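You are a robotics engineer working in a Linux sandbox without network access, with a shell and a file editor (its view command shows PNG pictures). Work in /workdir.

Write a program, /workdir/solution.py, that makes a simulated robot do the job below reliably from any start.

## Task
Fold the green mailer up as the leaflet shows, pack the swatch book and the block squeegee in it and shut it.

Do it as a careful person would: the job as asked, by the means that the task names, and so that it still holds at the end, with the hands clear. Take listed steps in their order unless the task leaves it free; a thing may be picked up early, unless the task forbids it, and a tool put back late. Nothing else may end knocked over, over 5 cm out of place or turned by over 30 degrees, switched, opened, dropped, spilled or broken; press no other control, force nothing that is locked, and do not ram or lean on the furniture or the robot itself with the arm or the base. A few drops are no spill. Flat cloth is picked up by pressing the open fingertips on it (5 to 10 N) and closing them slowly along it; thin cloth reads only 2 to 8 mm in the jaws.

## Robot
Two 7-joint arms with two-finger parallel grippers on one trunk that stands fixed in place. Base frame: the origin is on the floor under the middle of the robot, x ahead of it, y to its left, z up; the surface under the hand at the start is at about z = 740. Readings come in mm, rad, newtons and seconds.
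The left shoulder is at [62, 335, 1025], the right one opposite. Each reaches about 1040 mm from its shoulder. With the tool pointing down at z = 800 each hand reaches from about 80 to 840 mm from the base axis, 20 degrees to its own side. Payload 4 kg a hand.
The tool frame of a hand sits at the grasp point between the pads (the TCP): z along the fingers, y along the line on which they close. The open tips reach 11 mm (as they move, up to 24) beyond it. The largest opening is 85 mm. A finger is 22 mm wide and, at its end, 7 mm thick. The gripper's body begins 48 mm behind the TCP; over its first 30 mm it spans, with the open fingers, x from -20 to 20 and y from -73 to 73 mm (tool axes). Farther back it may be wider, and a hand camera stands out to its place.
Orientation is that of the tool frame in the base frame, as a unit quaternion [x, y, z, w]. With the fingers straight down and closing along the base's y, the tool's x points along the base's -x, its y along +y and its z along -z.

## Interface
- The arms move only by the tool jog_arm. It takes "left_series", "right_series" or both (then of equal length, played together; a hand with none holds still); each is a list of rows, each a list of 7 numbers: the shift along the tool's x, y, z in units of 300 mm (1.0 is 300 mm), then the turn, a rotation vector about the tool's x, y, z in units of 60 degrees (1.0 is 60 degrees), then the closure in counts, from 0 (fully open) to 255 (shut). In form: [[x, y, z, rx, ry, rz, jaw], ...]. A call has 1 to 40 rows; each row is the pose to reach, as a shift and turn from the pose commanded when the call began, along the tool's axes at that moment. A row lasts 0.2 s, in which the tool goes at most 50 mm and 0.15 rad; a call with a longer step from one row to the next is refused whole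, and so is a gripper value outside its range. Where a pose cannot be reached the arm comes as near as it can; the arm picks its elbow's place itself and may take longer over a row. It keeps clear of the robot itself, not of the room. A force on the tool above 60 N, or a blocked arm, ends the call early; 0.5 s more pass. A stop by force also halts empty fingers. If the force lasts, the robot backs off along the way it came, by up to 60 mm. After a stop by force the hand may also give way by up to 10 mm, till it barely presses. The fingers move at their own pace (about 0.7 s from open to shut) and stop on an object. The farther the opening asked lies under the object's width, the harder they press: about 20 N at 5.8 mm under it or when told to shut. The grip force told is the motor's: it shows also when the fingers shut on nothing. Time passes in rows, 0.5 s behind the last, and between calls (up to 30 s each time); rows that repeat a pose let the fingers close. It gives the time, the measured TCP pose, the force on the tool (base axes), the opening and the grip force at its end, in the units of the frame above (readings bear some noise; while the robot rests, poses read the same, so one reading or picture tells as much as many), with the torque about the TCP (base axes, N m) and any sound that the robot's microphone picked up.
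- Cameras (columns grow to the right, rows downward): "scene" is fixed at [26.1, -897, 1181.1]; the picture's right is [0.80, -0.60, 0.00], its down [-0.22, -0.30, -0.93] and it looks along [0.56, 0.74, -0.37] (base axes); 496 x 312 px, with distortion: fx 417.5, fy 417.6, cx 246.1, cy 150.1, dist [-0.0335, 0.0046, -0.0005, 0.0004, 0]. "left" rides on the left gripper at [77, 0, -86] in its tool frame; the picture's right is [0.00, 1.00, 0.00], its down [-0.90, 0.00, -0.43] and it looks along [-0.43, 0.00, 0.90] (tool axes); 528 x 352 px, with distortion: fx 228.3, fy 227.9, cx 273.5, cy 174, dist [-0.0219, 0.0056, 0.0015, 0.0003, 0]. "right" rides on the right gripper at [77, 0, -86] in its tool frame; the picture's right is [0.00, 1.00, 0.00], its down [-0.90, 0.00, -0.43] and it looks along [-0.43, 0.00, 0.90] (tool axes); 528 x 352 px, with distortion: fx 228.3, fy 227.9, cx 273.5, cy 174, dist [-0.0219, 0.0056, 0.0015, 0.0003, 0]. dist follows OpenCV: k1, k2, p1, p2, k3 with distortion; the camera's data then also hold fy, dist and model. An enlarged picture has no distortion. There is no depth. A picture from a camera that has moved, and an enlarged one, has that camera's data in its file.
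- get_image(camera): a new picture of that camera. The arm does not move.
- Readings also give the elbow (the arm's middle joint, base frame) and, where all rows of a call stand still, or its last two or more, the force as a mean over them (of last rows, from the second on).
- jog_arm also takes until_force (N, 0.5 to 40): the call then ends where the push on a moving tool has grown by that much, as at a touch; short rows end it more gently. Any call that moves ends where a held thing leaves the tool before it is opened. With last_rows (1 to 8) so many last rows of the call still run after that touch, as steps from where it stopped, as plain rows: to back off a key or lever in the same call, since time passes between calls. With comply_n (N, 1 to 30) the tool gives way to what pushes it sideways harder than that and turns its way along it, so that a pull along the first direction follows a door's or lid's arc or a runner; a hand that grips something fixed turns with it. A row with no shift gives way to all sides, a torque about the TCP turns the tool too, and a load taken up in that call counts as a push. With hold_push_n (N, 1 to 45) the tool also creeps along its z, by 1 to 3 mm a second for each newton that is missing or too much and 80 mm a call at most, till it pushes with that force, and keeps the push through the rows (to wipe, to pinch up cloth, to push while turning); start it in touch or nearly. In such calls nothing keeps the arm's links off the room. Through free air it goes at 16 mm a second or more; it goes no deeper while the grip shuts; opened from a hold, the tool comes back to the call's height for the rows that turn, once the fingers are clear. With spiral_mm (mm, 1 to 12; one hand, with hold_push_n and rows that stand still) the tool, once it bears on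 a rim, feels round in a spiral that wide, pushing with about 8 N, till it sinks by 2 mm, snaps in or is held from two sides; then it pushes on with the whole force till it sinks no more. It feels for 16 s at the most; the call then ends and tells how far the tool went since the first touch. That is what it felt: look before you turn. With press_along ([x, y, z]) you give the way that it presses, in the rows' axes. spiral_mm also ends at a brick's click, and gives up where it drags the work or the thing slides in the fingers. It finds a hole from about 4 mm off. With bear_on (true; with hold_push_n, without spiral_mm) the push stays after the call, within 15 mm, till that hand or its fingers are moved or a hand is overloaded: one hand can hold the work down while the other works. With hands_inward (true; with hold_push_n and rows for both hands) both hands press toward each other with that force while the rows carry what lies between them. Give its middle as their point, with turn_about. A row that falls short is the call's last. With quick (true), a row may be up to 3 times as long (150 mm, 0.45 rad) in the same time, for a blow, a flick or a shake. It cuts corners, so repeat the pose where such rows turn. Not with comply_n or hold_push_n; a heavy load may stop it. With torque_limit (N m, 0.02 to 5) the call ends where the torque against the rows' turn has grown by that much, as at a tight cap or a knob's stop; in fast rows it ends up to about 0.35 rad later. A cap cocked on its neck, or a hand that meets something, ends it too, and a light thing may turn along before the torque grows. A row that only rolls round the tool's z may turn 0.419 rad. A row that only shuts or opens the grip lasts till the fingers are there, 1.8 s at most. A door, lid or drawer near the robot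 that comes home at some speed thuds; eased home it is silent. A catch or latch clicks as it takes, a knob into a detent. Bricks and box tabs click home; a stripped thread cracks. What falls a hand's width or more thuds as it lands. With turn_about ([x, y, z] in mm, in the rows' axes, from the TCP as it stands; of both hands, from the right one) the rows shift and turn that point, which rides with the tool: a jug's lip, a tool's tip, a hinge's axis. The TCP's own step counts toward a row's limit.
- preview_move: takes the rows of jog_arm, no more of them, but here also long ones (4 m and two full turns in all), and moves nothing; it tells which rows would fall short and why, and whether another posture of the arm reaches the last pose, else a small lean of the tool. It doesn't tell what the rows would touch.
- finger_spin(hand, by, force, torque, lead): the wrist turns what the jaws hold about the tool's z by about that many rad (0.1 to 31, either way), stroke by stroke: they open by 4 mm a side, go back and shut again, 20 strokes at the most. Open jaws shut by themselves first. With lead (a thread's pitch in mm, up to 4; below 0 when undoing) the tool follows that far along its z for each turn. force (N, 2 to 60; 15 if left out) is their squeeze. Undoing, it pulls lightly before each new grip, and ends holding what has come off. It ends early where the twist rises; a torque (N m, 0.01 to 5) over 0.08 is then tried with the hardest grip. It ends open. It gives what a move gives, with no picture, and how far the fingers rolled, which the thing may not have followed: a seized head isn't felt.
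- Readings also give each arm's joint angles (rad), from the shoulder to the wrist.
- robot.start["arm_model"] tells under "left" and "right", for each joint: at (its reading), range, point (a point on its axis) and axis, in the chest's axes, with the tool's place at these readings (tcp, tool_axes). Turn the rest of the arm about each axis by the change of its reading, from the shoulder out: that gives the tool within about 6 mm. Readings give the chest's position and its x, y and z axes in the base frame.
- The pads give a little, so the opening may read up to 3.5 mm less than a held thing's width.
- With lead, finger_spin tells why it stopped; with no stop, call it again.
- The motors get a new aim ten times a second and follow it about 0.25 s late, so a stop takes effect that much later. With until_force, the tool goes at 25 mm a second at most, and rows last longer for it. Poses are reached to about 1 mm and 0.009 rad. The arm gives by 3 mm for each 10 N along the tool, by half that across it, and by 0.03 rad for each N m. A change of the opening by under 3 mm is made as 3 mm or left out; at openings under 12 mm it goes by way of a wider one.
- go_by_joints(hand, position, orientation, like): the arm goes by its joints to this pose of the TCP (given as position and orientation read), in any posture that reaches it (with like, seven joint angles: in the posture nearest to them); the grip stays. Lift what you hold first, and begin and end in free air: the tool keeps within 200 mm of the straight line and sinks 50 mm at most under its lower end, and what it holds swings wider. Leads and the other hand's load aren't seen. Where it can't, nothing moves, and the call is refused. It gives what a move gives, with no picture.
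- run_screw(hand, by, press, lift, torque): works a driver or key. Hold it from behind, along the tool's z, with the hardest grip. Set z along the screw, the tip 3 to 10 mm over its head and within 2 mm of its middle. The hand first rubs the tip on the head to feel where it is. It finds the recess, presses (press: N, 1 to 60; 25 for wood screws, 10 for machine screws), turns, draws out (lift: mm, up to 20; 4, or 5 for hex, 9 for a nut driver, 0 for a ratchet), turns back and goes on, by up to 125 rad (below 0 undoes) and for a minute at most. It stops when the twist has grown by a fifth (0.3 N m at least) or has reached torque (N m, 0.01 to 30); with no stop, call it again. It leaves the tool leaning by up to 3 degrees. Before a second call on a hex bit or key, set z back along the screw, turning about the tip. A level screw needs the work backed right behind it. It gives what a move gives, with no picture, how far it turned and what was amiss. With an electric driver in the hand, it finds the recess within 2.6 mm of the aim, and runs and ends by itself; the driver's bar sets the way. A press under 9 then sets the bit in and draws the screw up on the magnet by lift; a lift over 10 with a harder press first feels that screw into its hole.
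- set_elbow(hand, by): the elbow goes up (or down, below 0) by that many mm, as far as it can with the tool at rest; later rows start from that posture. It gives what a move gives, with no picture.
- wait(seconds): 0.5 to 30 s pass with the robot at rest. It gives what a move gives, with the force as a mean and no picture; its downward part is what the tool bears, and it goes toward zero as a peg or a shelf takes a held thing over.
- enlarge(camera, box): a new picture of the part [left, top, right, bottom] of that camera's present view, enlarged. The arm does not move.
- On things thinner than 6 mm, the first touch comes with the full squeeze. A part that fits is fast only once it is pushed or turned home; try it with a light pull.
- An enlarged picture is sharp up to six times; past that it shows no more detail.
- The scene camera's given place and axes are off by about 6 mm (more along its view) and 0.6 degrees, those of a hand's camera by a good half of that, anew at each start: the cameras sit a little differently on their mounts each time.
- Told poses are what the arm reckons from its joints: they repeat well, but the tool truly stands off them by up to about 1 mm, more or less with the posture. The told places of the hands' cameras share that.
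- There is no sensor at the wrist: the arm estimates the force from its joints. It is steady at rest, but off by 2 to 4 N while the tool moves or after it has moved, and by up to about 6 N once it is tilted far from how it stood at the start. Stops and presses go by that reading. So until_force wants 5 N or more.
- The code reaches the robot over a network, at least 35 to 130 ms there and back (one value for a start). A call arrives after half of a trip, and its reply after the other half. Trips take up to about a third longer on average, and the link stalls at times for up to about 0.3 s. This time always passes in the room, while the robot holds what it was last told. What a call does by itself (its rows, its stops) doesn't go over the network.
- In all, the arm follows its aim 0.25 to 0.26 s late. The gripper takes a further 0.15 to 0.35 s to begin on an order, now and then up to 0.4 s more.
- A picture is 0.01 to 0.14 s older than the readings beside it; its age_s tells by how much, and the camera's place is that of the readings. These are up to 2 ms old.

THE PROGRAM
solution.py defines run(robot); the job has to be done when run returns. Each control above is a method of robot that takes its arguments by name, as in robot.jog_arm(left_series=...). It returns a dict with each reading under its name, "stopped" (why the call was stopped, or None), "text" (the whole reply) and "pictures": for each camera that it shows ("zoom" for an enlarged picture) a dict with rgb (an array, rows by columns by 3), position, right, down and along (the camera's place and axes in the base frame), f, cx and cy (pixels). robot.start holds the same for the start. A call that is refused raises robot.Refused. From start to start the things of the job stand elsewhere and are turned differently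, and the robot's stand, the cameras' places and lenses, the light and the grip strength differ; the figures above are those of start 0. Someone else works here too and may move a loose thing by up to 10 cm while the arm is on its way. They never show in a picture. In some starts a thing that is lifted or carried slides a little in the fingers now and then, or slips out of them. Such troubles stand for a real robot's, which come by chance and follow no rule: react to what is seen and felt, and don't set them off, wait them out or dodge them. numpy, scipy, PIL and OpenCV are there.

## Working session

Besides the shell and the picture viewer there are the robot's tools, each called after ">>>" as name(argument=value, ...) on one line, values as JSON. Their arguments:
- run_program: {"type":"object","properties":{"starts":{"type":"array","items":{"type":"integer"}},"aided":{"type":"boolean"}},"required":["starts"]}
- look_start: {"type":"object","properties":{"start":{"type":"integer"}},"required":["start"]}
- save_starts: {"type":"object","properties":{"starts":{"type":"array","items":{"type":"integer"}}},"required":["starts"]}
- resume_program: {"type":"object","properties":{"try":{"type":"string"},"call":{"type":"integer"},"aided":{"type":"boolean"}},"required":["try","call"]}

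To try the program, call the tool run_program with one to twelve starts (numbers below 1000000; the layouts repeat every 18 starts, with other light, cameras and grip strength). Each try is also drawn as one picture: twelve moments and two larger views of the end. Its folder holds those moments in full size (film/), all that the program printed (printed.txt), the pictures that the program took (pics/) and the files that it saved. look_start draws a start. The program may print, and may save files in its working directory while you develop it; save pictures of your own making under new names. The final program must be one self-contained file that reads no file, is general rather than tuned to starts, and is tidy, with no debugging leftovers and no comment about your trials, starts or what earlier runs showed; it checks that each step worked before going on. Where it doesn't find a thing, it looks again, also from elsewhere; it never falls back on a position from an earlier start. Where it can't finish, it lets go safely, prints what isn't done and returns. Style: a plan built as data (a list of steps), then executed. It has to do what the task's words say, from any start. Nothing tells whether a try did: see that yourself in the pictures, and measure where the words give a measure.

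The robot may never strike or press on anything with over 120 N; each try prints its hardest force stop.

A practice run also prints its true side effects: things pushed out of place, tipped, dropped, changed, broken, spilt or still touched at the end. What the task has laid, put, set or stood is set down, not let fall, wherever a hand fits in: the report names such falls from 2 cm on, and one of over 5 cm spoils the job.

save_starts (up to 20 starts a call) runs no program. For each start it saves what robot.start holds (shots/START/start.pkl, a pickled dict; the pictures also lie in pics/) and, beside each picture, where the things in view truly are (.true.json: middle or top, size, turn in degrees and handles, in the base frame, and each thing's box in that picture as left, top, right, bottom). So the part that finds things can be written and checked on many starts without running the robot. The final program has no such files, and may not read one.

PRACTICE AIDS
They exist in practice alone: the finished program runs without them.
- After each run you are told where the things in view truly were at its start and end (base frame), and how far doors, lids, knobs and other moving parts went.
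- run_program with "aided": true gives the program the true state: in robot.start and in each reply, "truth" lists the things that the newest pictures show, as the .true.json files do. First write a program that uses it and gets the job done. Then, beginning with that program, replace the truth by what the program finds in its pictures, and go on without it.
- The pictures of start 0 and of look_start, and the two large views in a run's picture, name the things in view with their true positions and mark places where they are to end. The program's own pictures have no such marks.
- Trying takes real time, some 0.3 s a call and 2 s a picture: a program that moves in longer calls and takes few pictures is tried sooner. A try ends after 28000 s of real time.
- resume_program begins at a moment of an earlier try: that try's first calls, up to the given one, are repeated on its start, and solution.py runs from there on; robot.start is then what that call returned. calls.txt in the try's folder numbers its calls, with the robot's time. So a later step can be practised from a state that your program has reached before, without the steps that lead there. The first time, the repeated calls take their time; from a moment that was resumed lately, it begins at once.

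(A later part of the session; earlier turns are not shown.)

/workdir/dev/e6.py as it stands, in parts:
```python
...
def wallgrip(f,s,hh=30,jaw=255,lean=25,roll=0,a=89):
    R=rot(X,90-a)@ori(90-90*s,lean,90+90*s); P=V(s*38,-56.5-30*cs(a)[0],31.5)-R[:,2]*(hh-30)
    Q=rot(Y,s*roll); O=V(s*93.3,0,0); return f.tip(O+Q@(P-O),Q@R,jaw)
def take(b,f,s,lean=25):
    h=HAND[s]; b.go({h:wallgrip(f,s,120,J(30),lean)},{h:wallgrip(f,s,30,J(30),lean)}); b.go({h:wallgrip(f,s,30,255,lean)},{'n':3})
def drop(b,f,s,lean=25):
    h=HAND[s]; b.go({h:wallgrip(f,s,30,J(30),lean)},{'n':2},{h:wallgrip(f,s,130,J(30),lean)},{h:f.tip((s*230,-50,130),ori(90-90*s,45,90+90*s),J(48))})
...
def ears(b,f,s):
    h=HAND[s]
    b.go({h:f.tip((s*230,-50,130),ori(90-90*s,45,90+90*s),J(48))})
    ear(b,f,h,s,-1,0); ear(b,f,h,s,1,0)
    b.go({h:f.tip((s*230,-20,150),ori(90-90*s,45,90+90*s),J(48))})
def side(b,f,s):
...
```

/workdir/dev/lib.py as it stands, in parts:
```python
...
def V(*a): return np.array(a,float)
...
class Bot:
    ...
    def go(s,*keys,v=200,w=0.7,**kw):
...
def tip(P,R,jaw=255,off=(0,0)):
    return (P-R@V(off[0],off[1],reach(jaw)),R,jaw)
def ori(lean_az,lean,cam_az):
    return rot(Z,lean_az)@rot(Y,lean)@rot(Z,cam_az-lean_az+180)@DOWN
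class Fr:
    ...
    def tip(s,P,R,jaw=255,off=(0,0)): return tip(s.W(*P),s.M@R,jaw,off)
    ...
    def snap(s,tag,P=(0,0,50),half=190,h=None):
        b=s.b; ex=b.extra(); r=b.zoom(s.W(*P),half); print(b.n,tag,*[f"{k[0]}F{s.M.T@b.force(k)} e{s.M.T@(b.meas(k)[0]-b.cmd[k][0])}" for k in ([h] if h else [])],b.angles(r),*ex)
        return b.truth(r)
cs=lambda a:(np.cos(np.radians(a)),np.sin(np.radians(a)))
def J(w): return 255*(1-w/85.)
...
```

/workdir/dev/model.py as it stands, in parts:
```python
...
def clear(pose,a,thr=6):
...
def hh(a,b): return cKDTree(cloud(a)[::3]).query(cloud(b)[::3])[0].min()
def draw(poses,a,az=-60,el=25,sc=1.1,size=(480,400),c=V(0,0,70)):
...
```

View /tmp/a.png

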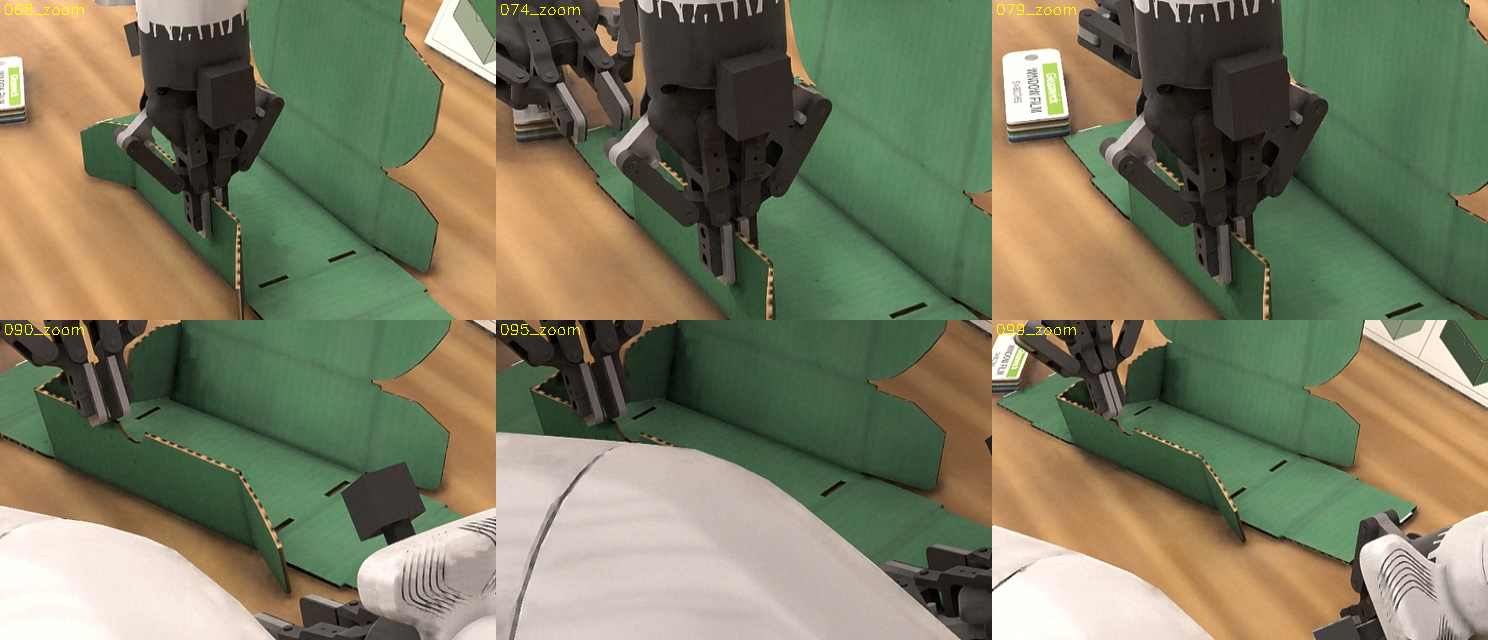

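```bash
cd /workdir/dev; ls; cat lib.py
```

```text
e1.py
e2.py
e3.py
e4.py
e5.py
e6.py
lib.py
mk.sh
model.py
mont.py
orth.py
r.py
t1.py
import numpy as np, cv2, time, json, re
from scipy.spatial.transform import Rotation as Rot
np.set_printoptions(precision=1,suppress=True,linewidth=200)
def rot(axis,deg):
    a=np.array(axis,float); return Rot.from_rotvec(a/np.linalg.norm(a)*np.radians(deg)).as_matrix()
X,Y,Z=np.eye(3)
DOWN=np.diag([-1.,1,-1])
def V(*a): return np.array(a,float)
def reach(jaw):
    w=42.7*(1-jaw/255.)
    return 11+np.sqrt(57.5**2-(w-5.7)**2)-44
class Bot:
    def __init__(s,robot):
        s.r=robot; s.last=robot.start; s.cmd={}; s.n=0
        for h in ('left','right'):
            s.cmd[h]=[*s.meas(h), 255*(1-min(1,s.last[h+'_gripper_width']/85.))]
            if s.cmd[h][2]>245: s.cmd[h][2]=255
    def meas(s,h):
        return np.array(s.last[h+'_position'],float),Rot.from_quat(s.last[h+'_orientation']).as_matrix()
    def force(s,h): return np.array(s.last[h+'_wrist_force'])
    def sync(s,h): s.cmd[h][:2]=s.meas(h)
    def rows(s,keys,v=200,w=0.7):
        cur={h:list(s.cmd[h]) for h in s.cmd}; out=[]
        for k in keys:
            n=1
            for h,g in k.items():
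                if h=='n': n=max(n,g); continue
                if h=='v': continue
                n=max(n,np.linalg.norm(g[0]-cur[h][0])/(k.get('v',v)*.2),Rot.from_matrix(cur[h][1].T@g[1]).magnitude()/(w*.2))
            n=int(np.ceil(n-1e-6))
            for i in range(1,n+1):
                row={}
                for h in cur:
                    if h in k:
                        g=k[h]; t=i/n
                        row[h]=[cur[h][0]+(g[0]-cur[h][0])*t,cur[h][1]@Rot.from_rotvec(Rot.from_matrix(cur[h][1].T@g[1]).as_rotvec()*t).as_matrix(),g[2] if len(g)>2 and g[2] is not None else cur[h][2]]
                    else: row[h]=cur[h]
                out.append(row)
            cur=out[-1]
        return out
    def series(s,rows,hands):
        a={}
        for h in hands:
            p0,R0,_=s.cmd[h]
            a[h+'_series']=[[*map(float,R0.T@(r[h][0]-p0)/300),*map(float,Rot.from_matrix(R0.T@r[h][1]).as_rotvec()/np.radians(60)),float(r[h][2])] for r in rows]
        return a
    def go(s,*keys,v=200,w=0.7,**kw):
        hands=[h for h in s.cmd if any(h in k for k in keys)]
        rows=s.rows(keys,v,w)
        while rows:
            n=min(40,len(rows))
            for i in range(n):
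                if any(Rot.from_matrix(s.cmd[h][1].T@rows[i][h][1]).magnitude()>2.8 for h in hands): n=i;break
            part,rows=rows[:n],rows[n:]
            s.last=s.r.jog_arm(**s.series(part,hands),**kw); s.n+=1
            for h in hands: s.cmd[h]=list(part[-1][h])
            for h in hands:
                if h+' hand out of reach' in s.last['text']: print('  SHORT',s.extra()); s.sync(h)
            if s.last['stopped'] or 'hold_push_n' in kw:
                for h in hands: s.sync(h)
                if s.last['stopped']:
                    print('  stopped:',s.last['stopped'][:70])
                    if 'left the tool' in s.last['stopped']:
                        k=int(re.search(r'row (\d+)',s.last['stopped']).group(1))
                        rem=part[max(0,k-1):]+rows
                        rows=s.rows([{h:rem[0][h] for h in hands}],v,w)+rem[1:]
                        continue
                    break
        return s.last
    def extra(s):
        return [l for l in s.last['text'].split('\n') if not l.startswith(('left_','right_','chest','clock')) and 'joints allow' not in l]
    def show(s,tag=''):
        o=f"[{s.n}] {tag} t={s.last['clock']}"
        for h in s.cmd:
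            p,R=s.meas(h); o+=f" | {h[0]} p{p} e{p-s.cmd[h][0]} a{np.degrees(Rot.from_matrix(R.T@s.cmd[h][1]).magnitude()):.1f} F{s.force(h)} w{s.last[h+'_gripper_width']}"
        print(o,*s.extra())
    def truth(s,r=None):
        return {t['name'].replace('green mailer ',''):t for t in (r or s.last).get('truth',[])}
    def angles(s,r=None):
        T=s.truth(r); o=' '.join(''.join(w[0] for w in n.split())+f"={t['now']:.0f}" for n,t in sorted(T.items()) if 'now' in t and abs(t['now'])>.6)
        if 'green mailer' in T: o+=f"  box {T['green mailer']['centre']} {T['green mailer']['yaw']} tilt {T['green mailer']['tilt']}"
        return o
    def zoom(s,P,half=200,cam='scene'):
        c=s.r.start['pictures'].get(cam) if not hasattr(s,'scene') else s.scene
        if c is None: c=s.scene=s.r.get_image(camera='scene')['pictures']['scene']; s.n+=1
        d=P-c['position']; z=d@c['along']; u=c['cx']+c['f']*(d@c['right'])/z; v=c['cy']+c['f']*(d@c['down'])/z; k=half*c['f']/z
        r=s.r.enlarge(camera=cam,box=[int(max(0,u-k)),int(max(0,v-k*.63)),int(min(496,u+k)),int(min(312,v+k*.63))]); s.n+=1
        return r

def frame(b):
    T=b.truth(b.r.start if 'green mailer' not in b.truth() else None)
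    c=V(*T['green mailer']['centre']); c[2]=740; return c,rot(Z,T['green mailer']['yaw'])
def tip(P,R,jaw=255,off=(0,0)):
    return (P-R@V(off[0],off[1],reach(jaw)),R,jaw)
def ori(lean_az,lean,cam_az):
    return rot(Z,lean_az)@rot(Y,lean)@rot(Z,cam_az-lean_az+180)@DOWN
class Fr:
    def __init__(s,b,c,yaw): s.b=b; s.set(c,yaw)
    def set(s,c,yaw): s.c=V(c[0],c[1],740); s.M=rot(Z,yaw); s.yaw=yaw
    def W(s,u,v,z): return s.c+s.M@V(u,v,z)
    def tip(s,P,R,jaw=255,off=(0,0)): return tip(s.W(*P),s.M@R,jaw,off)
    def low(s,P,R,jaw=255):
        "pose whose lowest tip edge is at P"
        off=[-11*np.clip(R[2,0]*20,-1,1),-(5.5 if jaw==255 else 0)*np.clip(R[2,1]*20,-1,1)]
        return s.tip(P,R,jaw,off)
    def snap(s,tag,P=(0,0,50),half=190,h=None):
        b=s.b; ex=b.extra(); r=b.zoom(s.W(*P),half); print(b.n,tag,*[f"{k[0]}F{s.M.T@b.force(k)} e{s.M.T@(b.meas(k)[0]-b.cmd[k][0])}" for k in ([h] if h else [])],b.angles(r),*ex)
        return b.truth(r)
cs=lambda a:(np.cos(np.radians(a)),np.sin(np.radians(a)))
def J(w): return 255*(1-w/85.)
def servo(b,h,pose,n=2,tol=1.2,cap=14):
    p=pose[0].copy()
    for i in range(n):
        e=pose[0]-b.meas(h)[0]
        if np.linalg.norm(e)<tol: break
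        p=p+e; d=p-pose[0]; p=pose[0]+d*min(1,cap/np.linalg.norm(d))
        b.go({h:(p,pose[1],pose[2])},{'n':1},v=40)
def resync(b,*hs):
    for i in range(2): b.last=b.r.jog_arm(**{h+'_series':[[0,0,-.05,0,0,0,float(b.cmd[h][2])]]*2 for h in hs}); b.n+=1
    for h in hs: b.sync(h)
```

```bash
cd /workdir/dev; cat e4.py; echo ------; cat e6.py; echo ------; cat r.py; cat mk.sh
```

```text
def move_item(b,h,name,to,yaw_to):
    t=b.truth(b.r.start)[name]; c=V(*t['centre'])
    b.go({h:(V(c[0],c[1],860),DOWN,0)}); t=b.truth(b.r.get_image(camera=h))[name]; b.n+=1; print(c,t['centre']); c=V(*t['centre']); yw=(t['yaw']+90)%180-90
    R=rot(Z,yw)@DOWN; R2=rot(Z,yaw_to)@DOWN; j=J(t['size'][1])
    P=lambda c,z,R,jaw:(tip(V(c[0],c[1],740+z),R,j)[0],R,jaw)
    b.go({h:P(c,90,R,0)},{h:P(c,3,R,0)}); b.go({h:P(c,3,R,255)},{'n':3}); print('item',b.last[h+'_gripper_width'])
    b.go({h:P(c,60,R,255)},{h:P(to,60,R2,255)},{h:P(to,3.5,R2,255)}); b.go({h:P(to,3.5,R2,0)},{'n':3},{h:P(to,200,R2,0)})
def stageA(b,f,F='right',B='left'):
    def edge_lift(h,u,hinge,L,s,top):
        R=ori(0,0,180)
        def arc(a,r): c,n=cs(a); return f.tip((u,hinge+s*(r*c+5.5),r*n-(a==0)),R)
        b.go({h:arc(0,L-8)},{'n':1},v=40)
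        b.go(*[{h:arc(a,L-8+a*.04)} for a in range(4,top+1,4)])
        b.go({h:arc(top,L+15)},{h:arc(top*.6,L+30)})
    RV=ori(0,0,180)
    HB=lambda v,z: f.low((25,v,z),ori(90,45,-90),0)
    b.go({F:f.tip((25,-130,120),RV),B:HB(28,120)})
    b.go({F:f.tip((25,-130,10),RV),B:HB(28,10)})
    b.go({F:f.tip((25,-130,-1),RV),B:HB(28,-11)},{'n':1})
    edge_lift(F,25,-56.5,60,-1,68)
    RW=ori(-90,40,180)
    def warc(a,r,s,R,u):
        c,n=cs(a); o=np.clip((a-115)/25,0,1)*2-1
        return f.tip((u,s*(56.5+r*c+2*n),1.5+r*n-2*c),R,255,(0,s*o*5.5))
    b.go({F:f.low((25,-135,25),RW)},{F:f.low((25,-120,5),RW)},{F:f.low((25,-105,8),RW)})
    def press(h,s,R,u):
        p=warc(150,48,s,R,u)
        for d in (8,15):
            b.go({h:(p[0]-Z*d,p[1],p[2])},{'n':8},v=30); f.snap(f'press{d}',h=h)
    b.go(*[{F:warc(a,48,-1,RW,25)} for a in range(38,151,8)]); press(F,-1,RW,25)
    b.go(*[{F:warc(a,48,-1,RW,25)} for a in range(150,60,-10)],{F:f.tip((25,-110,90),RW)})
    HF=lambda v,z: f.low((0,v,z),ori(-90,35,90),0)
    b.go({B:HB(28,100)}); b.go({B:f.tip((0,295,120),RV),F:HF(-60,130)})
    b.go({B:f.tip((0,295,10),RV),F:HF(170,90)},{F:HF(170,10)})
    b.go({B:f.tip((0,295,-1),RV),F:HF(170,-11)},{'n':1})
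    edge_lift(B,0,227.2,54,1,68)
    def chain(bw,l,ph,jaw=255,rho=30,ext=0):
        H=V(0,56.5,1.5)+61.2*V(0,*cs(bw))+(109.5+ext)*V(0,*cs(bw+l))
        return f.tip(H+rho*V(0,*cs(ph)),ori(90,90-ph,180),jaw)
    HS=lambda z: f.tip((-190,0,z),ori(180,8,180),0)
    b.go({F:HF(170,110)},{F:HS(110),B:chain(0,0,40,J(36),75)},{F:HS(10)},{F:HS(-8)},{B:chain(0,0,40,J(36))},{'n':1})
    b.go({B:chain(0,0,40)},{'n':4}); f.snap('pinched',(0,150,50),h=B)
    b.go(*[{B:chain(a,8,min(100,38+a*.62))} for a in range(4,121,8)],{'n':2}); f.snap('up',(0,100,80),230,h=B)
    b.go(*[{B:chain(a,0,min(100,38+a*.62))} for a in range(116,58,-8)],{B:chain(58,0,72)})
    b.go({B:chain(58,0,72,J(30))},{'n':3},{B:chain(58,0,72,J(30),75)});f.snap('released',(0,50,80),230,h=B)
    RW=ori(90,42,180)
    b.go({B:f.low((-20,250,190),RW)},{B:f.low((-20,190,30),RW)},{B:warc(40,48,1,RW,-20)})
    b.go(*[{B:warc(a,48,1,RW,-20)} for a in range(46,151,8)]); press(B,1,RW,-20)
    b.go(*[{B:warc(a,48,1,RW,-20)} for a in range(150,60,-10)],{B:f.tip((-20,150,60),RW)},{B:f.tip((-20,200,260),RW)}); f.snap('back done',(0,50,80),230)
    b.go({B:(V(480,400,1000),DOWN,255)})
def hold(f,s,z): return f.tip((s*190,0,z),ori(90-90*s,8,90+90*s),0)
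def turn(b,f,h,s,c2,yaw2):
    P=lambda z:hold(f,s,z)
    c,y=f.c.copy(),f.yaw; ks=[{h:P(-4)}]
    for t in np.linspace(0,1,19)[1:]:
        f.set(c[:2]+(V(*c2)-c[:2])*t,y+(yaw2-y)*t); ks.append({h:P(-4)})
    b.go(*ks,{'n':1}); f.snap('turned',h=h)
    b.go({h:P(150)}); f.snap('free')
def refit(b,f):
    T=b.truth(b.zoom(f.W(0,0,50))); t=T['green mailer']; f.set(t['centre'],f.yaw+(t['yaw']-f.yaw+90)%180-90); return T
def ear(b,f,h,s,t,a):
    O=V(s*89.9,t*56.5,1.5)
    def P(o,n,W=48,a=83):
        eh=V(0,t*cs(a)[0],cs(a)[1]); en=V(0,-t*cs(a)[1],cs(a)[0])
        return f.tip(O+s*X*o+en*(n-W/2)+eh*32,rot(X,-t*(90-a))@ori(90-90*s,70,90+90*s),J(W))
    b.go({h:P(75,-48)},{h:P(32,-48)},*[{h:P(*k),'v':100} for k in ((32,-10),(31,8),(24,18),(14,25),(3,27),(-10,26),(-22,24))])
    b.go({h:P(-22,4.5,9,90)},{'n':5}); w=b.last[h+'_gripper_width']
    b.go({h:P(-22,14,15,90)},{'n':1},{h:P(-20,23,24,90)},{'n':1},{h:P(-5,24,24,90)},{h:P(20,24,24,90),'v':60},{h:P(75,24,24,90)}); f.snap(f'ear done {w}',(s*50,0,40),150)
def ears(b,f,s,T):
    h,o=('right','left') if s>0 else ('left','right')
    b.go({h:f.tip((s*230,-40,170),ori(90-90*s,0,-90),J(48)),o:f.tip((-s*230,-40,170),ori(90-90*s,0,-90),0)})
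    b.go({h:f.tip((s*200,-60,120),ori(90-90*s,50,90+90*s),J(48)),o:hold(f,-s,100)}); b.go({o:hold(f,-s,10)},{o:hold(f,-s,-8)})
    ear(b,f,h,s,-1,T['front wall']['now']); ear(b,f,h,s,1,T['back wall']['now'])
    b.go({h:f.tip((s*230,0,150),ori(90-90*s,50,90+90*s),J(48))})
------
HAND={1:'right',-1:'left'}
def wallgrip(f,s,hh=30,jaw=255,lean=25,roll=0,a=89):
    R=rot(X,90-a)@ori(90-90*s,lean,90+90*s); P=V(s*38,-56.5-30*cs(a)[0],31.5)-R[:,2]*(hh-30)
    Q=rot(Y,s*roll); O=V(s*93.3,0,0); return f.tip(O+Q@(P-O),Q@R,jaw)
def take(b,f,s,lean=25):
    h=HAND[s]; b.go({h:wallgrip(f,s,120,J(30),lean)},{h:wallgrip(f,s,30,J(30),lean)}); b.go({h:wallgrip(f,s,30,255,lean)},{'n':3})
def drop(b,f,s,lean=25):
    h=HAND[s]; b.go({h:wallgrip(f,s,30,J(30),lean)},{'n':2},{h:wallgrip(f,s,130,J(30),lean)},{h:f.tip((s*230,-50,130),ori(90-90*s,45,90+90*s),J(48))})
def pinch_turn(b,f,s,c2,yaw2):
    h=HAND[s]; b.go({h:f.tip((-150*s,-60,140),ori(0,0,90+90*s),J(30))}); take(b,f,s,0)
    c,y=f.c.copy(),f.yaw; ks=[]
    for t in np.linspace(0,1,19)[1:]:
        f.set(c[:2]+(V(*c2)-c[:2])*t,y+(yaw2-y)*t); ks.append({h:wallgrip(f,s,lean=0)})
    b.go(*ks,{'n':1}); f.snap('turned')
def ears(b,f,s):
    h=HAND[s]
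    b.go({h:f.tip((s*230,-50,130),ori(90-90*s,45,90+90*s),J(48))})
    ear(b,f,h,s,-1,0); ear(b,f,h,s,1,0)
    b.go({h:f.tip((s*230,-20,150),ori(90-90*s,45,90+90*s),J(48))})
def side(b,f,s):
    az=90-90*s; h=HAND[s]; o=HAND[-s]
    def T(r,z,lean,jaw=255,off=0): return f.tip((s*(r+off*cs(lean)[0]),0,z-off*cs(lean)[1]),ori(az,lean,-90),jaw)
    def Bt(r,z,lean,W): return T(r,z,lean,J(W),-W/2)
    C=(s*90,0,40)
    b.go({h:T(250,100,45)},{h:T(240,8,48),o:wallgrip(f,-s,roll=6)},{'n':1}); f.snap('rolled',C,200,h=o)
    b.go({h:T(205,8,48)},{h:T(200,20,48),o:wallgrip(f,-s)},{h:T(185,45,50)},{h:T(165,66,55)},{'n':1}); f.snap('under',C,150,h=h)
    for ks in ([(175,38,55,42),(160,40,55,42),(136,50,55,42)],[(115,52,55,42),(104,50,55,42),(96,45,55,42)],[(96,44,40,42),(96,43,25,42)],[(95.5,40,10,42),(95.5,36,0,42)],[(95.5,32,0,36),(95.5,28,0,30)],[(95.5,25,0,25),(95.5,24,0,20)],[(95.5,24,0,15),(95,24,0,10)]):
        b.go(*[k for x in ks for k in ({h:Bt(*x)},{'n':1})],v=100); f.snap(str(ks[-1]),C,150,h=h)
    b.go({h:T(90,24,0)},{'n':3}); f.snap('squeezed',C,150,h=h); print(b.last[h+'_gripper_width'])
    b.go({h:T(86,24,0,J(30))},{'n':3},{h:T(86,100,0,J(30))}); f.snap('free',C,150,h=h)
------
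def run(robot):
    b=Bot(robot); f=Fr(b,(489,-53),4.2); resync(b,'right','left')
    b.go({'left':(V(480,400,1000),DOWN,255),'right':f.tip((-190,0,140),ori(0,0,180),0)})
    pinch_turn(b,f,1,(480,-20),-90)
    ears(b,f,-1); take(b,f,-1); drop(b,f,1,0); ears(b,f,1); side(b,f,1)
#!/bin/bash
cd /workdir/dev; cat "$@" > /workdir/solution.py; python3 -m py_compile /workdir/solution.py
```

```bash
cd /workdir/dev; cat model.py; cat mont.py; cat orth.py; cat ../geo.py
```

```text
import numpy as np, cv2, pickle
from scipy.spatial.transform import Rotation as Rot
from lib import rot,X,Y,Z,DOWN,V,reach
from scipy.spatial import cKDTree
AM=pickle.load(open('/workdir/shots/0/start.pkl','rb'))['arm_model']
CH=V(0,0,1025)
def fk(h,q):
    m=AM[h]; R=np.eye(3); t=np.zeros(3); pts=[]; axs=[]
    for i in range(7):
        p=V(*m['point'][i]); a=V(*m['axis'][i]); pts.append(R@p+t+CH); axs.append(R@a)
        r=Rot.from_rotvec(a*(q[i]-m['at'][i])).as_matrix(); t=t+R@(p-r@p); R=R@r
    return R@V(*m['tcp'])+t+CH,R@np.array(m['tool_axes']).T,np.array(pts),np.array(axs)
def ik(h,p,R,q,it=40,free7=False):
    q=np.array(q); lim=np.array(AM[h]['range'])
    if free7: lim[6]=[-9,9]
    for k in range(it):
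        P,Q,pts,ax=fk(h,q); e=np.r_[(p-P)/300,Rot.from_matrix(R@Q.T).as_rotvec()]
        J=np.vstack([np.cross(ax,P-pts).T/300,ax.T]); Ji=J.T@np.linalg.inv(J@J.T+1e-4*np.eye(6))
        g=np.cross(ax,pts[3]-pts)[:,2]*(np.arange(7)<3)/1500
        g+=np.clip(lim[:,0]+.25-q,0,9)*1.5-np.clip(q-lim[:,1]+.25,0,9)*1.5
        d=Ji@e+(np.eye(7)-Ji@J)@g*(k<it-4); d*=min(1,.3/np.abs(d).max()); q=np.clip(q+d,lim[:,0],lim[:,1])
    P,Q,pts,ax=fk(h,q)
    return q,np.linalg.norm(p-P)+300*Rot.from_matrix(R@Q.T).magnitude(),pts
def boxpts(lo,hi,s=2.5):
    g=[np.linspace(a,b,max(2,int((b-a)/s)+2)) for a,b in zip(lo,hi)]; G=np.stack(np.meshgrid(*g,indexing='ij'),-1); m=np.ones(G.shape[:3],bool); m[1:-1,1:-1,1:-1]=0; return G[m]
def link(a,b,r,hx,s=3):
    a,b=V(*a),V(*b); L=np.linalg.norm(b-a); d=(b-a)/L; n=V(-d[1],d[0])
    B=boxpts((-hx,-r*.7,-r),(hx,L+r*.7,r),s); yz=a+B[:,1:2]*d+B[:,2:3]*n; return np.c_[B[:,0],yz]
def cyl(r,z0,z1,s=5):
    a=np.linspace(0,2*np.pi,int(2*np.pi*r/s)); z=np.linspace(z0,z1,int((z1-z0)/s)+2); A,Zz=np.meshgrid(a,z); return np.c_[r*np.cos(A.ravel()),r*np.sin(A.ravel()),Zz.ravel()]
_c={}
def grip(jaw):
    jaw=int(round(jaw/5)*5)
    if jaw in _c: return _c[jaw]
    w=42.7*(1-jaw/255); t=reach(jaw); an=np.arctan2(37,44)-np.arcsin((w-5.7)/57.5)
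    cp=(30.6+31.5*np.cos(an)+4.1*np.sin(an),-83.5+31.5*np.sin(an)-4.1*np.cos(an))
    P={}
    f=np.vstack([boxpts((-11,w,t-37.5),(11,w+6,t),1.8),boxpts((-7.5,w+6,t-40),(7.5,w+12.5,t-7),2)])
    l=np.vstack([link((w+7.5,t-44),(w+25.5,t-51),6,13.5),link((13.2,-77.5),(w+7.5,t-44),6,19),link((30.6,-83.5),cp,6,13.5),link(cp,(w+25.5,t-51),6,13.5)])
    P['f+']=f;P['f-']=f*[1,-1,1];P['link']=np.vstack([l,l*[1,-1,1]])
    P['body']=np.vstack([boxpts((-15,-20,-85),(15,20,-48),4),boxpts((-30,-43,-100),(30,43,-80),4),cyl(37.5,-145,-90),boxpts((-59,-12,-125),(-34,12,-85),4)])
    c=boxpts((-12,-12,-12),(12,12,12),3)@rot(Y,-25.4).T+V(81,0,-102)
    P['cam']=np.vstack([c,boxpts((36,-5,-125),(70,5,-105),4),boxpts((30,-45,-177),(75,45,-145),5)])
    P['wrist']=cyl(45,-350,-145,8)
    _c[jaw]=P; return P
def mir(p): return [(-a,b) for a,b in p][::-1]
EAR=[(89.9,59),(136,59),(140.5,63),(140.5,100),(117,113),(89.9,114.5)]
WING=[(82,119),(91,121),(100,126),(115,140),(131.5,165),(131.5,201),(82,218)]
PAN={'base':(None,None,None,[(-93.3,-56.5),(93.3,-56.5),(93.3,56.5),(-93.3,56.5)]),
 'fw':('base',(0,-56.5),-X,[(-89.9,-116.5),(89.9,-116.5),(89.9,-56.5),(-89.9,-56.5)]),
 'bw':('base',(0,56.5),X,[(-89.9,56.5),(89.9,56.5),(89.9,117.7),(-89.9,117.7)]),
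 'l':('bw',(0,117.7),X,[(-82,117.7),(82,117.7),(82,227.2),(-82,227.2)]),
 'tf':('l',(0,227.2),X,[(-80,227.2),(80,227.2),(80,262),(74,275),(61,281),(-61,281),(-74,275),(-80,262)])}
for s,n in ((1,'r'),(-1,'l')):
    f=(lambda p:p) if s>0 else mir
    PAN[n+'fe']=('fw',(s*89.9,0),-s*Y,f([(a,-b) for a,b in EAR][::-1]))
    PAN[n+'be']=('bw',(s*89.9,0),-s*Y,f(EAR))
    PAN[n+'lw']=('l',(s*82,0),-s*Y,f(WING))
    PAN[n+'ow']=('base',(s*93.3,0),-s*Y,f([(93.3,-57),(154.3,-57),(154.3,57),(93.3,57)]))
    PAN[n+'wt']=(n+'ow',(s*154.3,0),-s*Y,f([(154.3,-54),(161.2,-54),(161.2,54),(154.3,54)]))
    PAN[n+'iw']=(n+'wt',(s*161.2,0),-s*Y,f([(161.2,-53),(218.5,-50),(218.5,50),(161.2,53)]))
def panels(a):
    T={'base':(np.eye(3),V(0,0,1.5))}
    for n,(par,p,ax,poly) in PAN.items():
        if par is None: continue
        R,t=T[par]; r=rot(ax,a.get(n,0)); p=V(*p,0); T[n]=(R@r,t+R@(p-r@p))
    return T
def pdist(P,n,T):
    R,t=T[n]; q=(P-t)@R; poly=np.array(PAN[n][3]); e=np.roll(poly,-1,0)-poly; nr=np.c_[e[:,1],-e[:,0]]; nr/=np.linalg.norm(nr,axis=1)[:,None]
    d=(q[:,:2]@nr.T-(poly*nr).sum(1)).max(1); dz=np.abs(q[:,2])-1.5
    return np.hypot(np.maximum(d,0),np.maximum(dz,0))+np.minimum(np.maximum(d,dz),0)
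def clear(pose,a,thr=6):
    p,R,j=pose; T=panels(a); o={}
    for k,G in grip(j).items():
        P=G@R.T+p
        if P[:,2].min()<thr: o[k+':table']=round(P[:,2].min(),1)
        for n in PAN:
            d=pdist(P,n,T).min()
            if d<thr: o[k+':'+n]=round(d,1)
    return {k:float(v) for k,v in o.items()}
def cloud(pose): return np.vstack(list(grip(pose[2]).values()))@pose[1].T+pose[0]
def hh(a,b): return cKDTree(cloud(a)[::3]).query(cloud(b)[::3])[0].min()
def draw(poses,a,az=-60,el=25,sc=1.1,size=(480,400),c=V(0,0,70)):
    R=(rot(Z,az+90)@rot(X,90-el)).T; T=panels(a); Ps=[];Cs=[]
    for n in PAN:
        poly=np.array(PAN[n][3]); g=np.stack(np.meshgrid(np.arange(poly[:,0].min(),poly[:,0].max(),1.),np.arange(poly[:,1].min(),poly[:,1].max(),1.)),-1).reshape(-1,2)
        P=np.c_[g,g[:,0]*0]@T[n][0].T+T[n][1]; P=P[pdist(P,n,T)<=0]; Ps.append(P); s=.45+.55*abs(T[n][0][:,2]@V(.3,.5,.81)); Cs.append(np.tile(V(90,200,90)*s,(len(P),1)))
    for po in poses:
        for k,G in grip(po[2]).items():
            Ps.append(G@po[1].T+po[0]); Cs.append(np.tile({'f+':V(0,0,220),'f-':V(220,80,0),'cam':V(200,0,200),'link':V(60,60,60)}.get(k,V(130,130,130)),(len(G),1)))
    P=(np.vstack(Ps)-c)@R.T; C=np.vstack(Cs); o=np.argsort(P[:,2]); im=np.full((size[1],size[0],3),245,'uint8')
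    u=(P[o,0]*sc+size[0]/2).astype(int); v=(size[1]/2-P[o,1]*sc).astype(int); m=(u>0)&(v>0)&(u<size[0]-2)&(v<size[1]-2)
    uu=(u[m][:,None]+[0,1,0,1]).ravel(); vv=(v[m][:,None]+[0,0,1,1]).ravel(); im[vv,uu]=np.repeat(C[o][m],4,0)
    return im
import sys,glob,numpy as np,cv2,os
run=sorted(glob.glob('/workdir/runs/*'))[-1] if sys.argv[1]=='-' else glob.glob('/workdir/runs/'+sys.argv[1]+'*')[0]
pat=sys.argv[2] if len(sys.argv)>2 else '*'
cols=int(sys.argv[3]) if len(sys.argv)>3 else 3
f=sorted(glob.glob(run+'/pics/'+pat+'.png')) if not pat.startswith('/') else sorted(glob.glob(run+pat))
if len(sys.argv)>4: f=eval('f['+sys.argv[4]+']')
ims=[]
for x in f:
    im=cv2.resize(cv2.imread(x),(496,320)); cv2.putText(im,os.path.basename(x)[:-4],(3,14),0,.5,(0,255,255),1); ims.append(im)
while len(ims)%cols: ims.append(ims[0]*0)
cv2.imwrite('/tmp/a.png',np.vstack([np.hstack(ims[i:i+cols]) for i in range(0,len(ims),cols)])); print(run,len(f))
import json,numpy as np,cv2,sys
def load(f):
    p={k:np.array(v) for k,v in json.load(open(f+'.json')).items()}; p['rgb']=cv2.imread(f+'.png'); return p
def proj(p,P):
    P=P-p['position']; zc=P@p['along'];x=P@p['right']/zc;y=P@p['down']/zc
    k1,k2,p1,p2,k3=p.get('dist',np.zeros(5));r2=x*x+y*y;f=1+k1*r2+k2*r2*r2
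    u=(x*f+2*p1*x*y+p2*(r2+2*x*x))*p['f']+p['cx'];v=(y*f+p1*(r2+2*y*y)+2*p2*x*y)*p.get('fy',p['f'])+p['cy']
    return u,v
if __name__=='__main__':
    a=np.radians(-95.2);c=np.array([447,11.])
    res=1/3
    U,Vv=np.meshgrid(np.arange(-240,240,res),np.arange(300,-130,-res))
    P=np.stack([c[0]+U*np.cos(a)-Vv*np.sin(a),c[1]+U*np.sin(a)+Vv*np.cos(a),U*0+743],-1)
    out=np.zeros(U.shape+(3,),'uint8')
    for n in ['003','004','005','002']:
        p=load(f'/workdir/runs/003_start11/pics/{n}_zoom'); u,v=proj(p,P)
        m=(u>1)&(v>1)&(u<p['rgb'].shape[1]-2)&(v<p['rgb'].shape[0]-2)
        out[m]=cv2.remap(p['rgb'],u.astype('f'),v.astype('f'),cv2.INTER_CUBIC)[m]
    for x in range(-220,240,20):
        for y in range(-120,300,20): cv2.circle(out,(int((x+240)*3),int((300-y)*3)),2 if x%100 or y%100 else 4,(0,255,255),-1)
    cv2.imwrite('/tmp/a.png',out)
import json,numpy as np,collections,pickle,cv2
A=collections.defaultdict(list)
for s in range(18):
    T={}
    for c in ['scene','left','right']:
        for t in json.load(open(f'shots/{s}/pics/000_{c}.true.json'))['things']: T[t['name']]=t
    # yaw from far points
    c=np.array(T['green mailer']['centre'][:2]); a=np.radians(T['green mailer']['yaw'])
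    for n in ['green mailer tuck flap','green mailer lid']:
        if n in T:
            d=np.array(T[n]['centre'][:2])-c; a=np.arctan2(d[1],d[0])-np.pi/2; break
    R=np.array([[np.cos(a),np.sin(a)],[-np.sin(a),np.cos(a)]])
    for n,t in T.items():
        if 'pivot' in t:
            A[n].append(np.r_[R@(np.array(t['pivot'][:2])-c),R@(np.array(t['centre'][:2])-c),R@np.array(t['axis'][:2]),R@(np.array(t.get('handles',[t['centre']])[0][:2])-c)])
np.set_printoptions(precision=1,suppress=True,linewidth=200)
for n in sorted(A): print(n.ljust(32),len(A[n]),np.mean(A[n],0))
# top-down mosaics
def ortho(p,x0,x1,y0,y1,res,z=741):
    X,Y=np.meshgrid(np.arange(x1,x0,-res),np.arange(y1,y0,-res),indexing='ij')
    P=np.stack([X,Y,X*0+z],-1)-p['position']
    zc=P@p['along'];x=P@p['right']/zc;y=P@p['down']/zc
    k1,k2,p1,p2,k3=p['dist'];r2=x*x+y*y;f=1+k1*r2+k2*r2*r2
    u=(x*f+2*p1*x*y+p2*(r2+2*x*x))*p['f']+p['cx'];v=(y*f+p1*(r2+2*y*y)+2*p2*x*y)*p['fy']+p['cy']
    u[zc<0]=-1
    return cv2.remap(p['rgb'],u.astype('f'),v.astype('f'),cv2.INTER_LINEAR)
ims=[]
for s in range(18):
    d=pickle.load(open(f'shots/{s}/start.pkl','rb'))
    im=ortho(d['pictures']['scene'],100,1100,-800,800,3.2)
    for x in range(200,1100,100): cv2.line(im,(0,int((1100-x)/3.2)),(12,int((1100-x)/3.2)),(255,255,0)); cv2.putText(im,str(x),(14,int((1100-x)/3.2)+4),0,.35,(255,255,0))
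    cv2.line(im,(250,0),(250,400),(255,255,0));cv2.putText(im,str(s),(460,300),0,.7,(255,255,0))
    ims.append(im)
cv2.imwrite('/tmp/a.png',np.vstack([np.hstack(ims[i*3:i*3+3]) for i in range(6)])[...,::-1])
```

```bash
cd /workdir/dev; cat > t2.py <<'E'
from model import *
exec(open('lib.py').read()); exec(open('e4.py').read()); exec(open('e6.py').read())
class B: pass
f=Fr(B(),(0,0),0); f.c[2]=0
print('handover',hh(wallgrip(f,1,lean=0),wallgrip(f,-1,jaw=J(30))),hh(wallgrip(f,1,lean=0),wallgrip(f,-1,120,jaw=J(30))))
s=1; az=0
def T(r,z,lean,jaw=255,off=0): return f.tip((s*(r+off*cs(lean)[0]),0,z-off*cs(lean)[1]),ori(az,lean,-90),jaw)
def Bt(r,z,lean,W): return T(r,z,lean,J(W),-W/2)
for x in [(96,45,55,42),(96,43,25,42),(95.5,36,0,42),(95.5,24,0,15)]:
    print(x,[round(hh(wallgrip(f,-1,lean=l),Bt(*x))) for l in (25,35,45)])
a=dict(fw=89,bw=85,lfe=90,lbe=90,rfe=90,rbe=90)
for l in (25,35,45): print(l,clear(wallgrip(f,-1,lean=l),a))
cv2.imwrite('/tmp/a.png',np.hstack([draw([wallgrip(f,-1,lean=25),Bt(95.5,36,0,42)],a,az=az_,el=25,c=V(0,0,90)) for az_ in (-90,-30)]))
E
python3 t2.py; cat /workdir/runs/021_start17/calls.txt | sed -n 50,70p | cut -c1-150
```

```text
handover 0.42857853397882756 17.818785150742915
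(96, 45, 55, 42) [112, 115, 116]
(96, 43, 25, 42) [72, 94, 96]
(95.5, 36, 0, 42) [37, 63, 80]
(95.5, 24, 0, 15) [49, 76, 95]
25 {'f+:fw': -1.5, 'f-:fw': -1.5, 'link:fw': -0.4}
35 {'f+:fw': -1.5, 'f-:fw': -1.5, 'link:fw': -0.4}
45 {'f+:fw': -1.5, 'f-:fw': -1.5, 'link:fw': -0.4, 'link:lfe': -1.4}
50 97.5 s get_image
51 97.6 s enlarge
52 100.8 s jog_arm
53 104.1 s jog_arm
54 105.9 s jog_arm
55 108.6 s jog_arm
56 108.7 s enlarge
57 112.2 s jog_arm
58 114.0 s jog_arm
59 116.5 s jog_arm
60 116.6 s enlarge
61 118.1 s jog_arm
62 120.5 s jog_arm
63 121.6 s jog_arm
64 124.4 s jog_arm
65 126.4 s jog_arm
66 129.7 s jog_arm
67 131.5 s jog_arm
68 134.1 s jog_arm
69 134.1 s enlarge
70 137.7 s jog_arm
```

View /tmp/a.png

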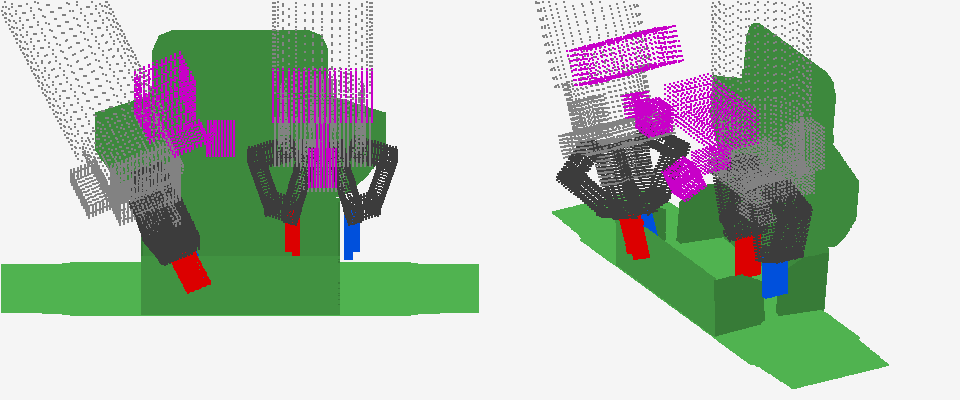

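```bash
cd /workdir/dev; sed -i 's/def wallgrip(f,s,hh=30,jaw=255,lean=25,/def wallgrip(f,s,hh=30,jaw=255,lean=32,/; s/def take(b,f,s,lean=25)/def take(b,f,s,lean=32)/; s/def drop(b,f,s,lean=25)/def drop(b,f,s,lean=32)/' e6.py
cat > r.py <<'E'
def run(robot):
    b=Bot(robot); f=Fr(b,(481,-17),-90); b.cmd['right'][2]=255; b.cmd['left'][2]=J(24)
    b.go({'left':f.tip((-230,-50,150),ori(180,45,0),J(30))})
    drop(b,f,1,0); take(b,f,-1); f.snap('taken'); ears(b,f,1); side(b,f,1)
E
./mk.sh lib.py e4.py e6.py r.py
```

```text
(no output)
```

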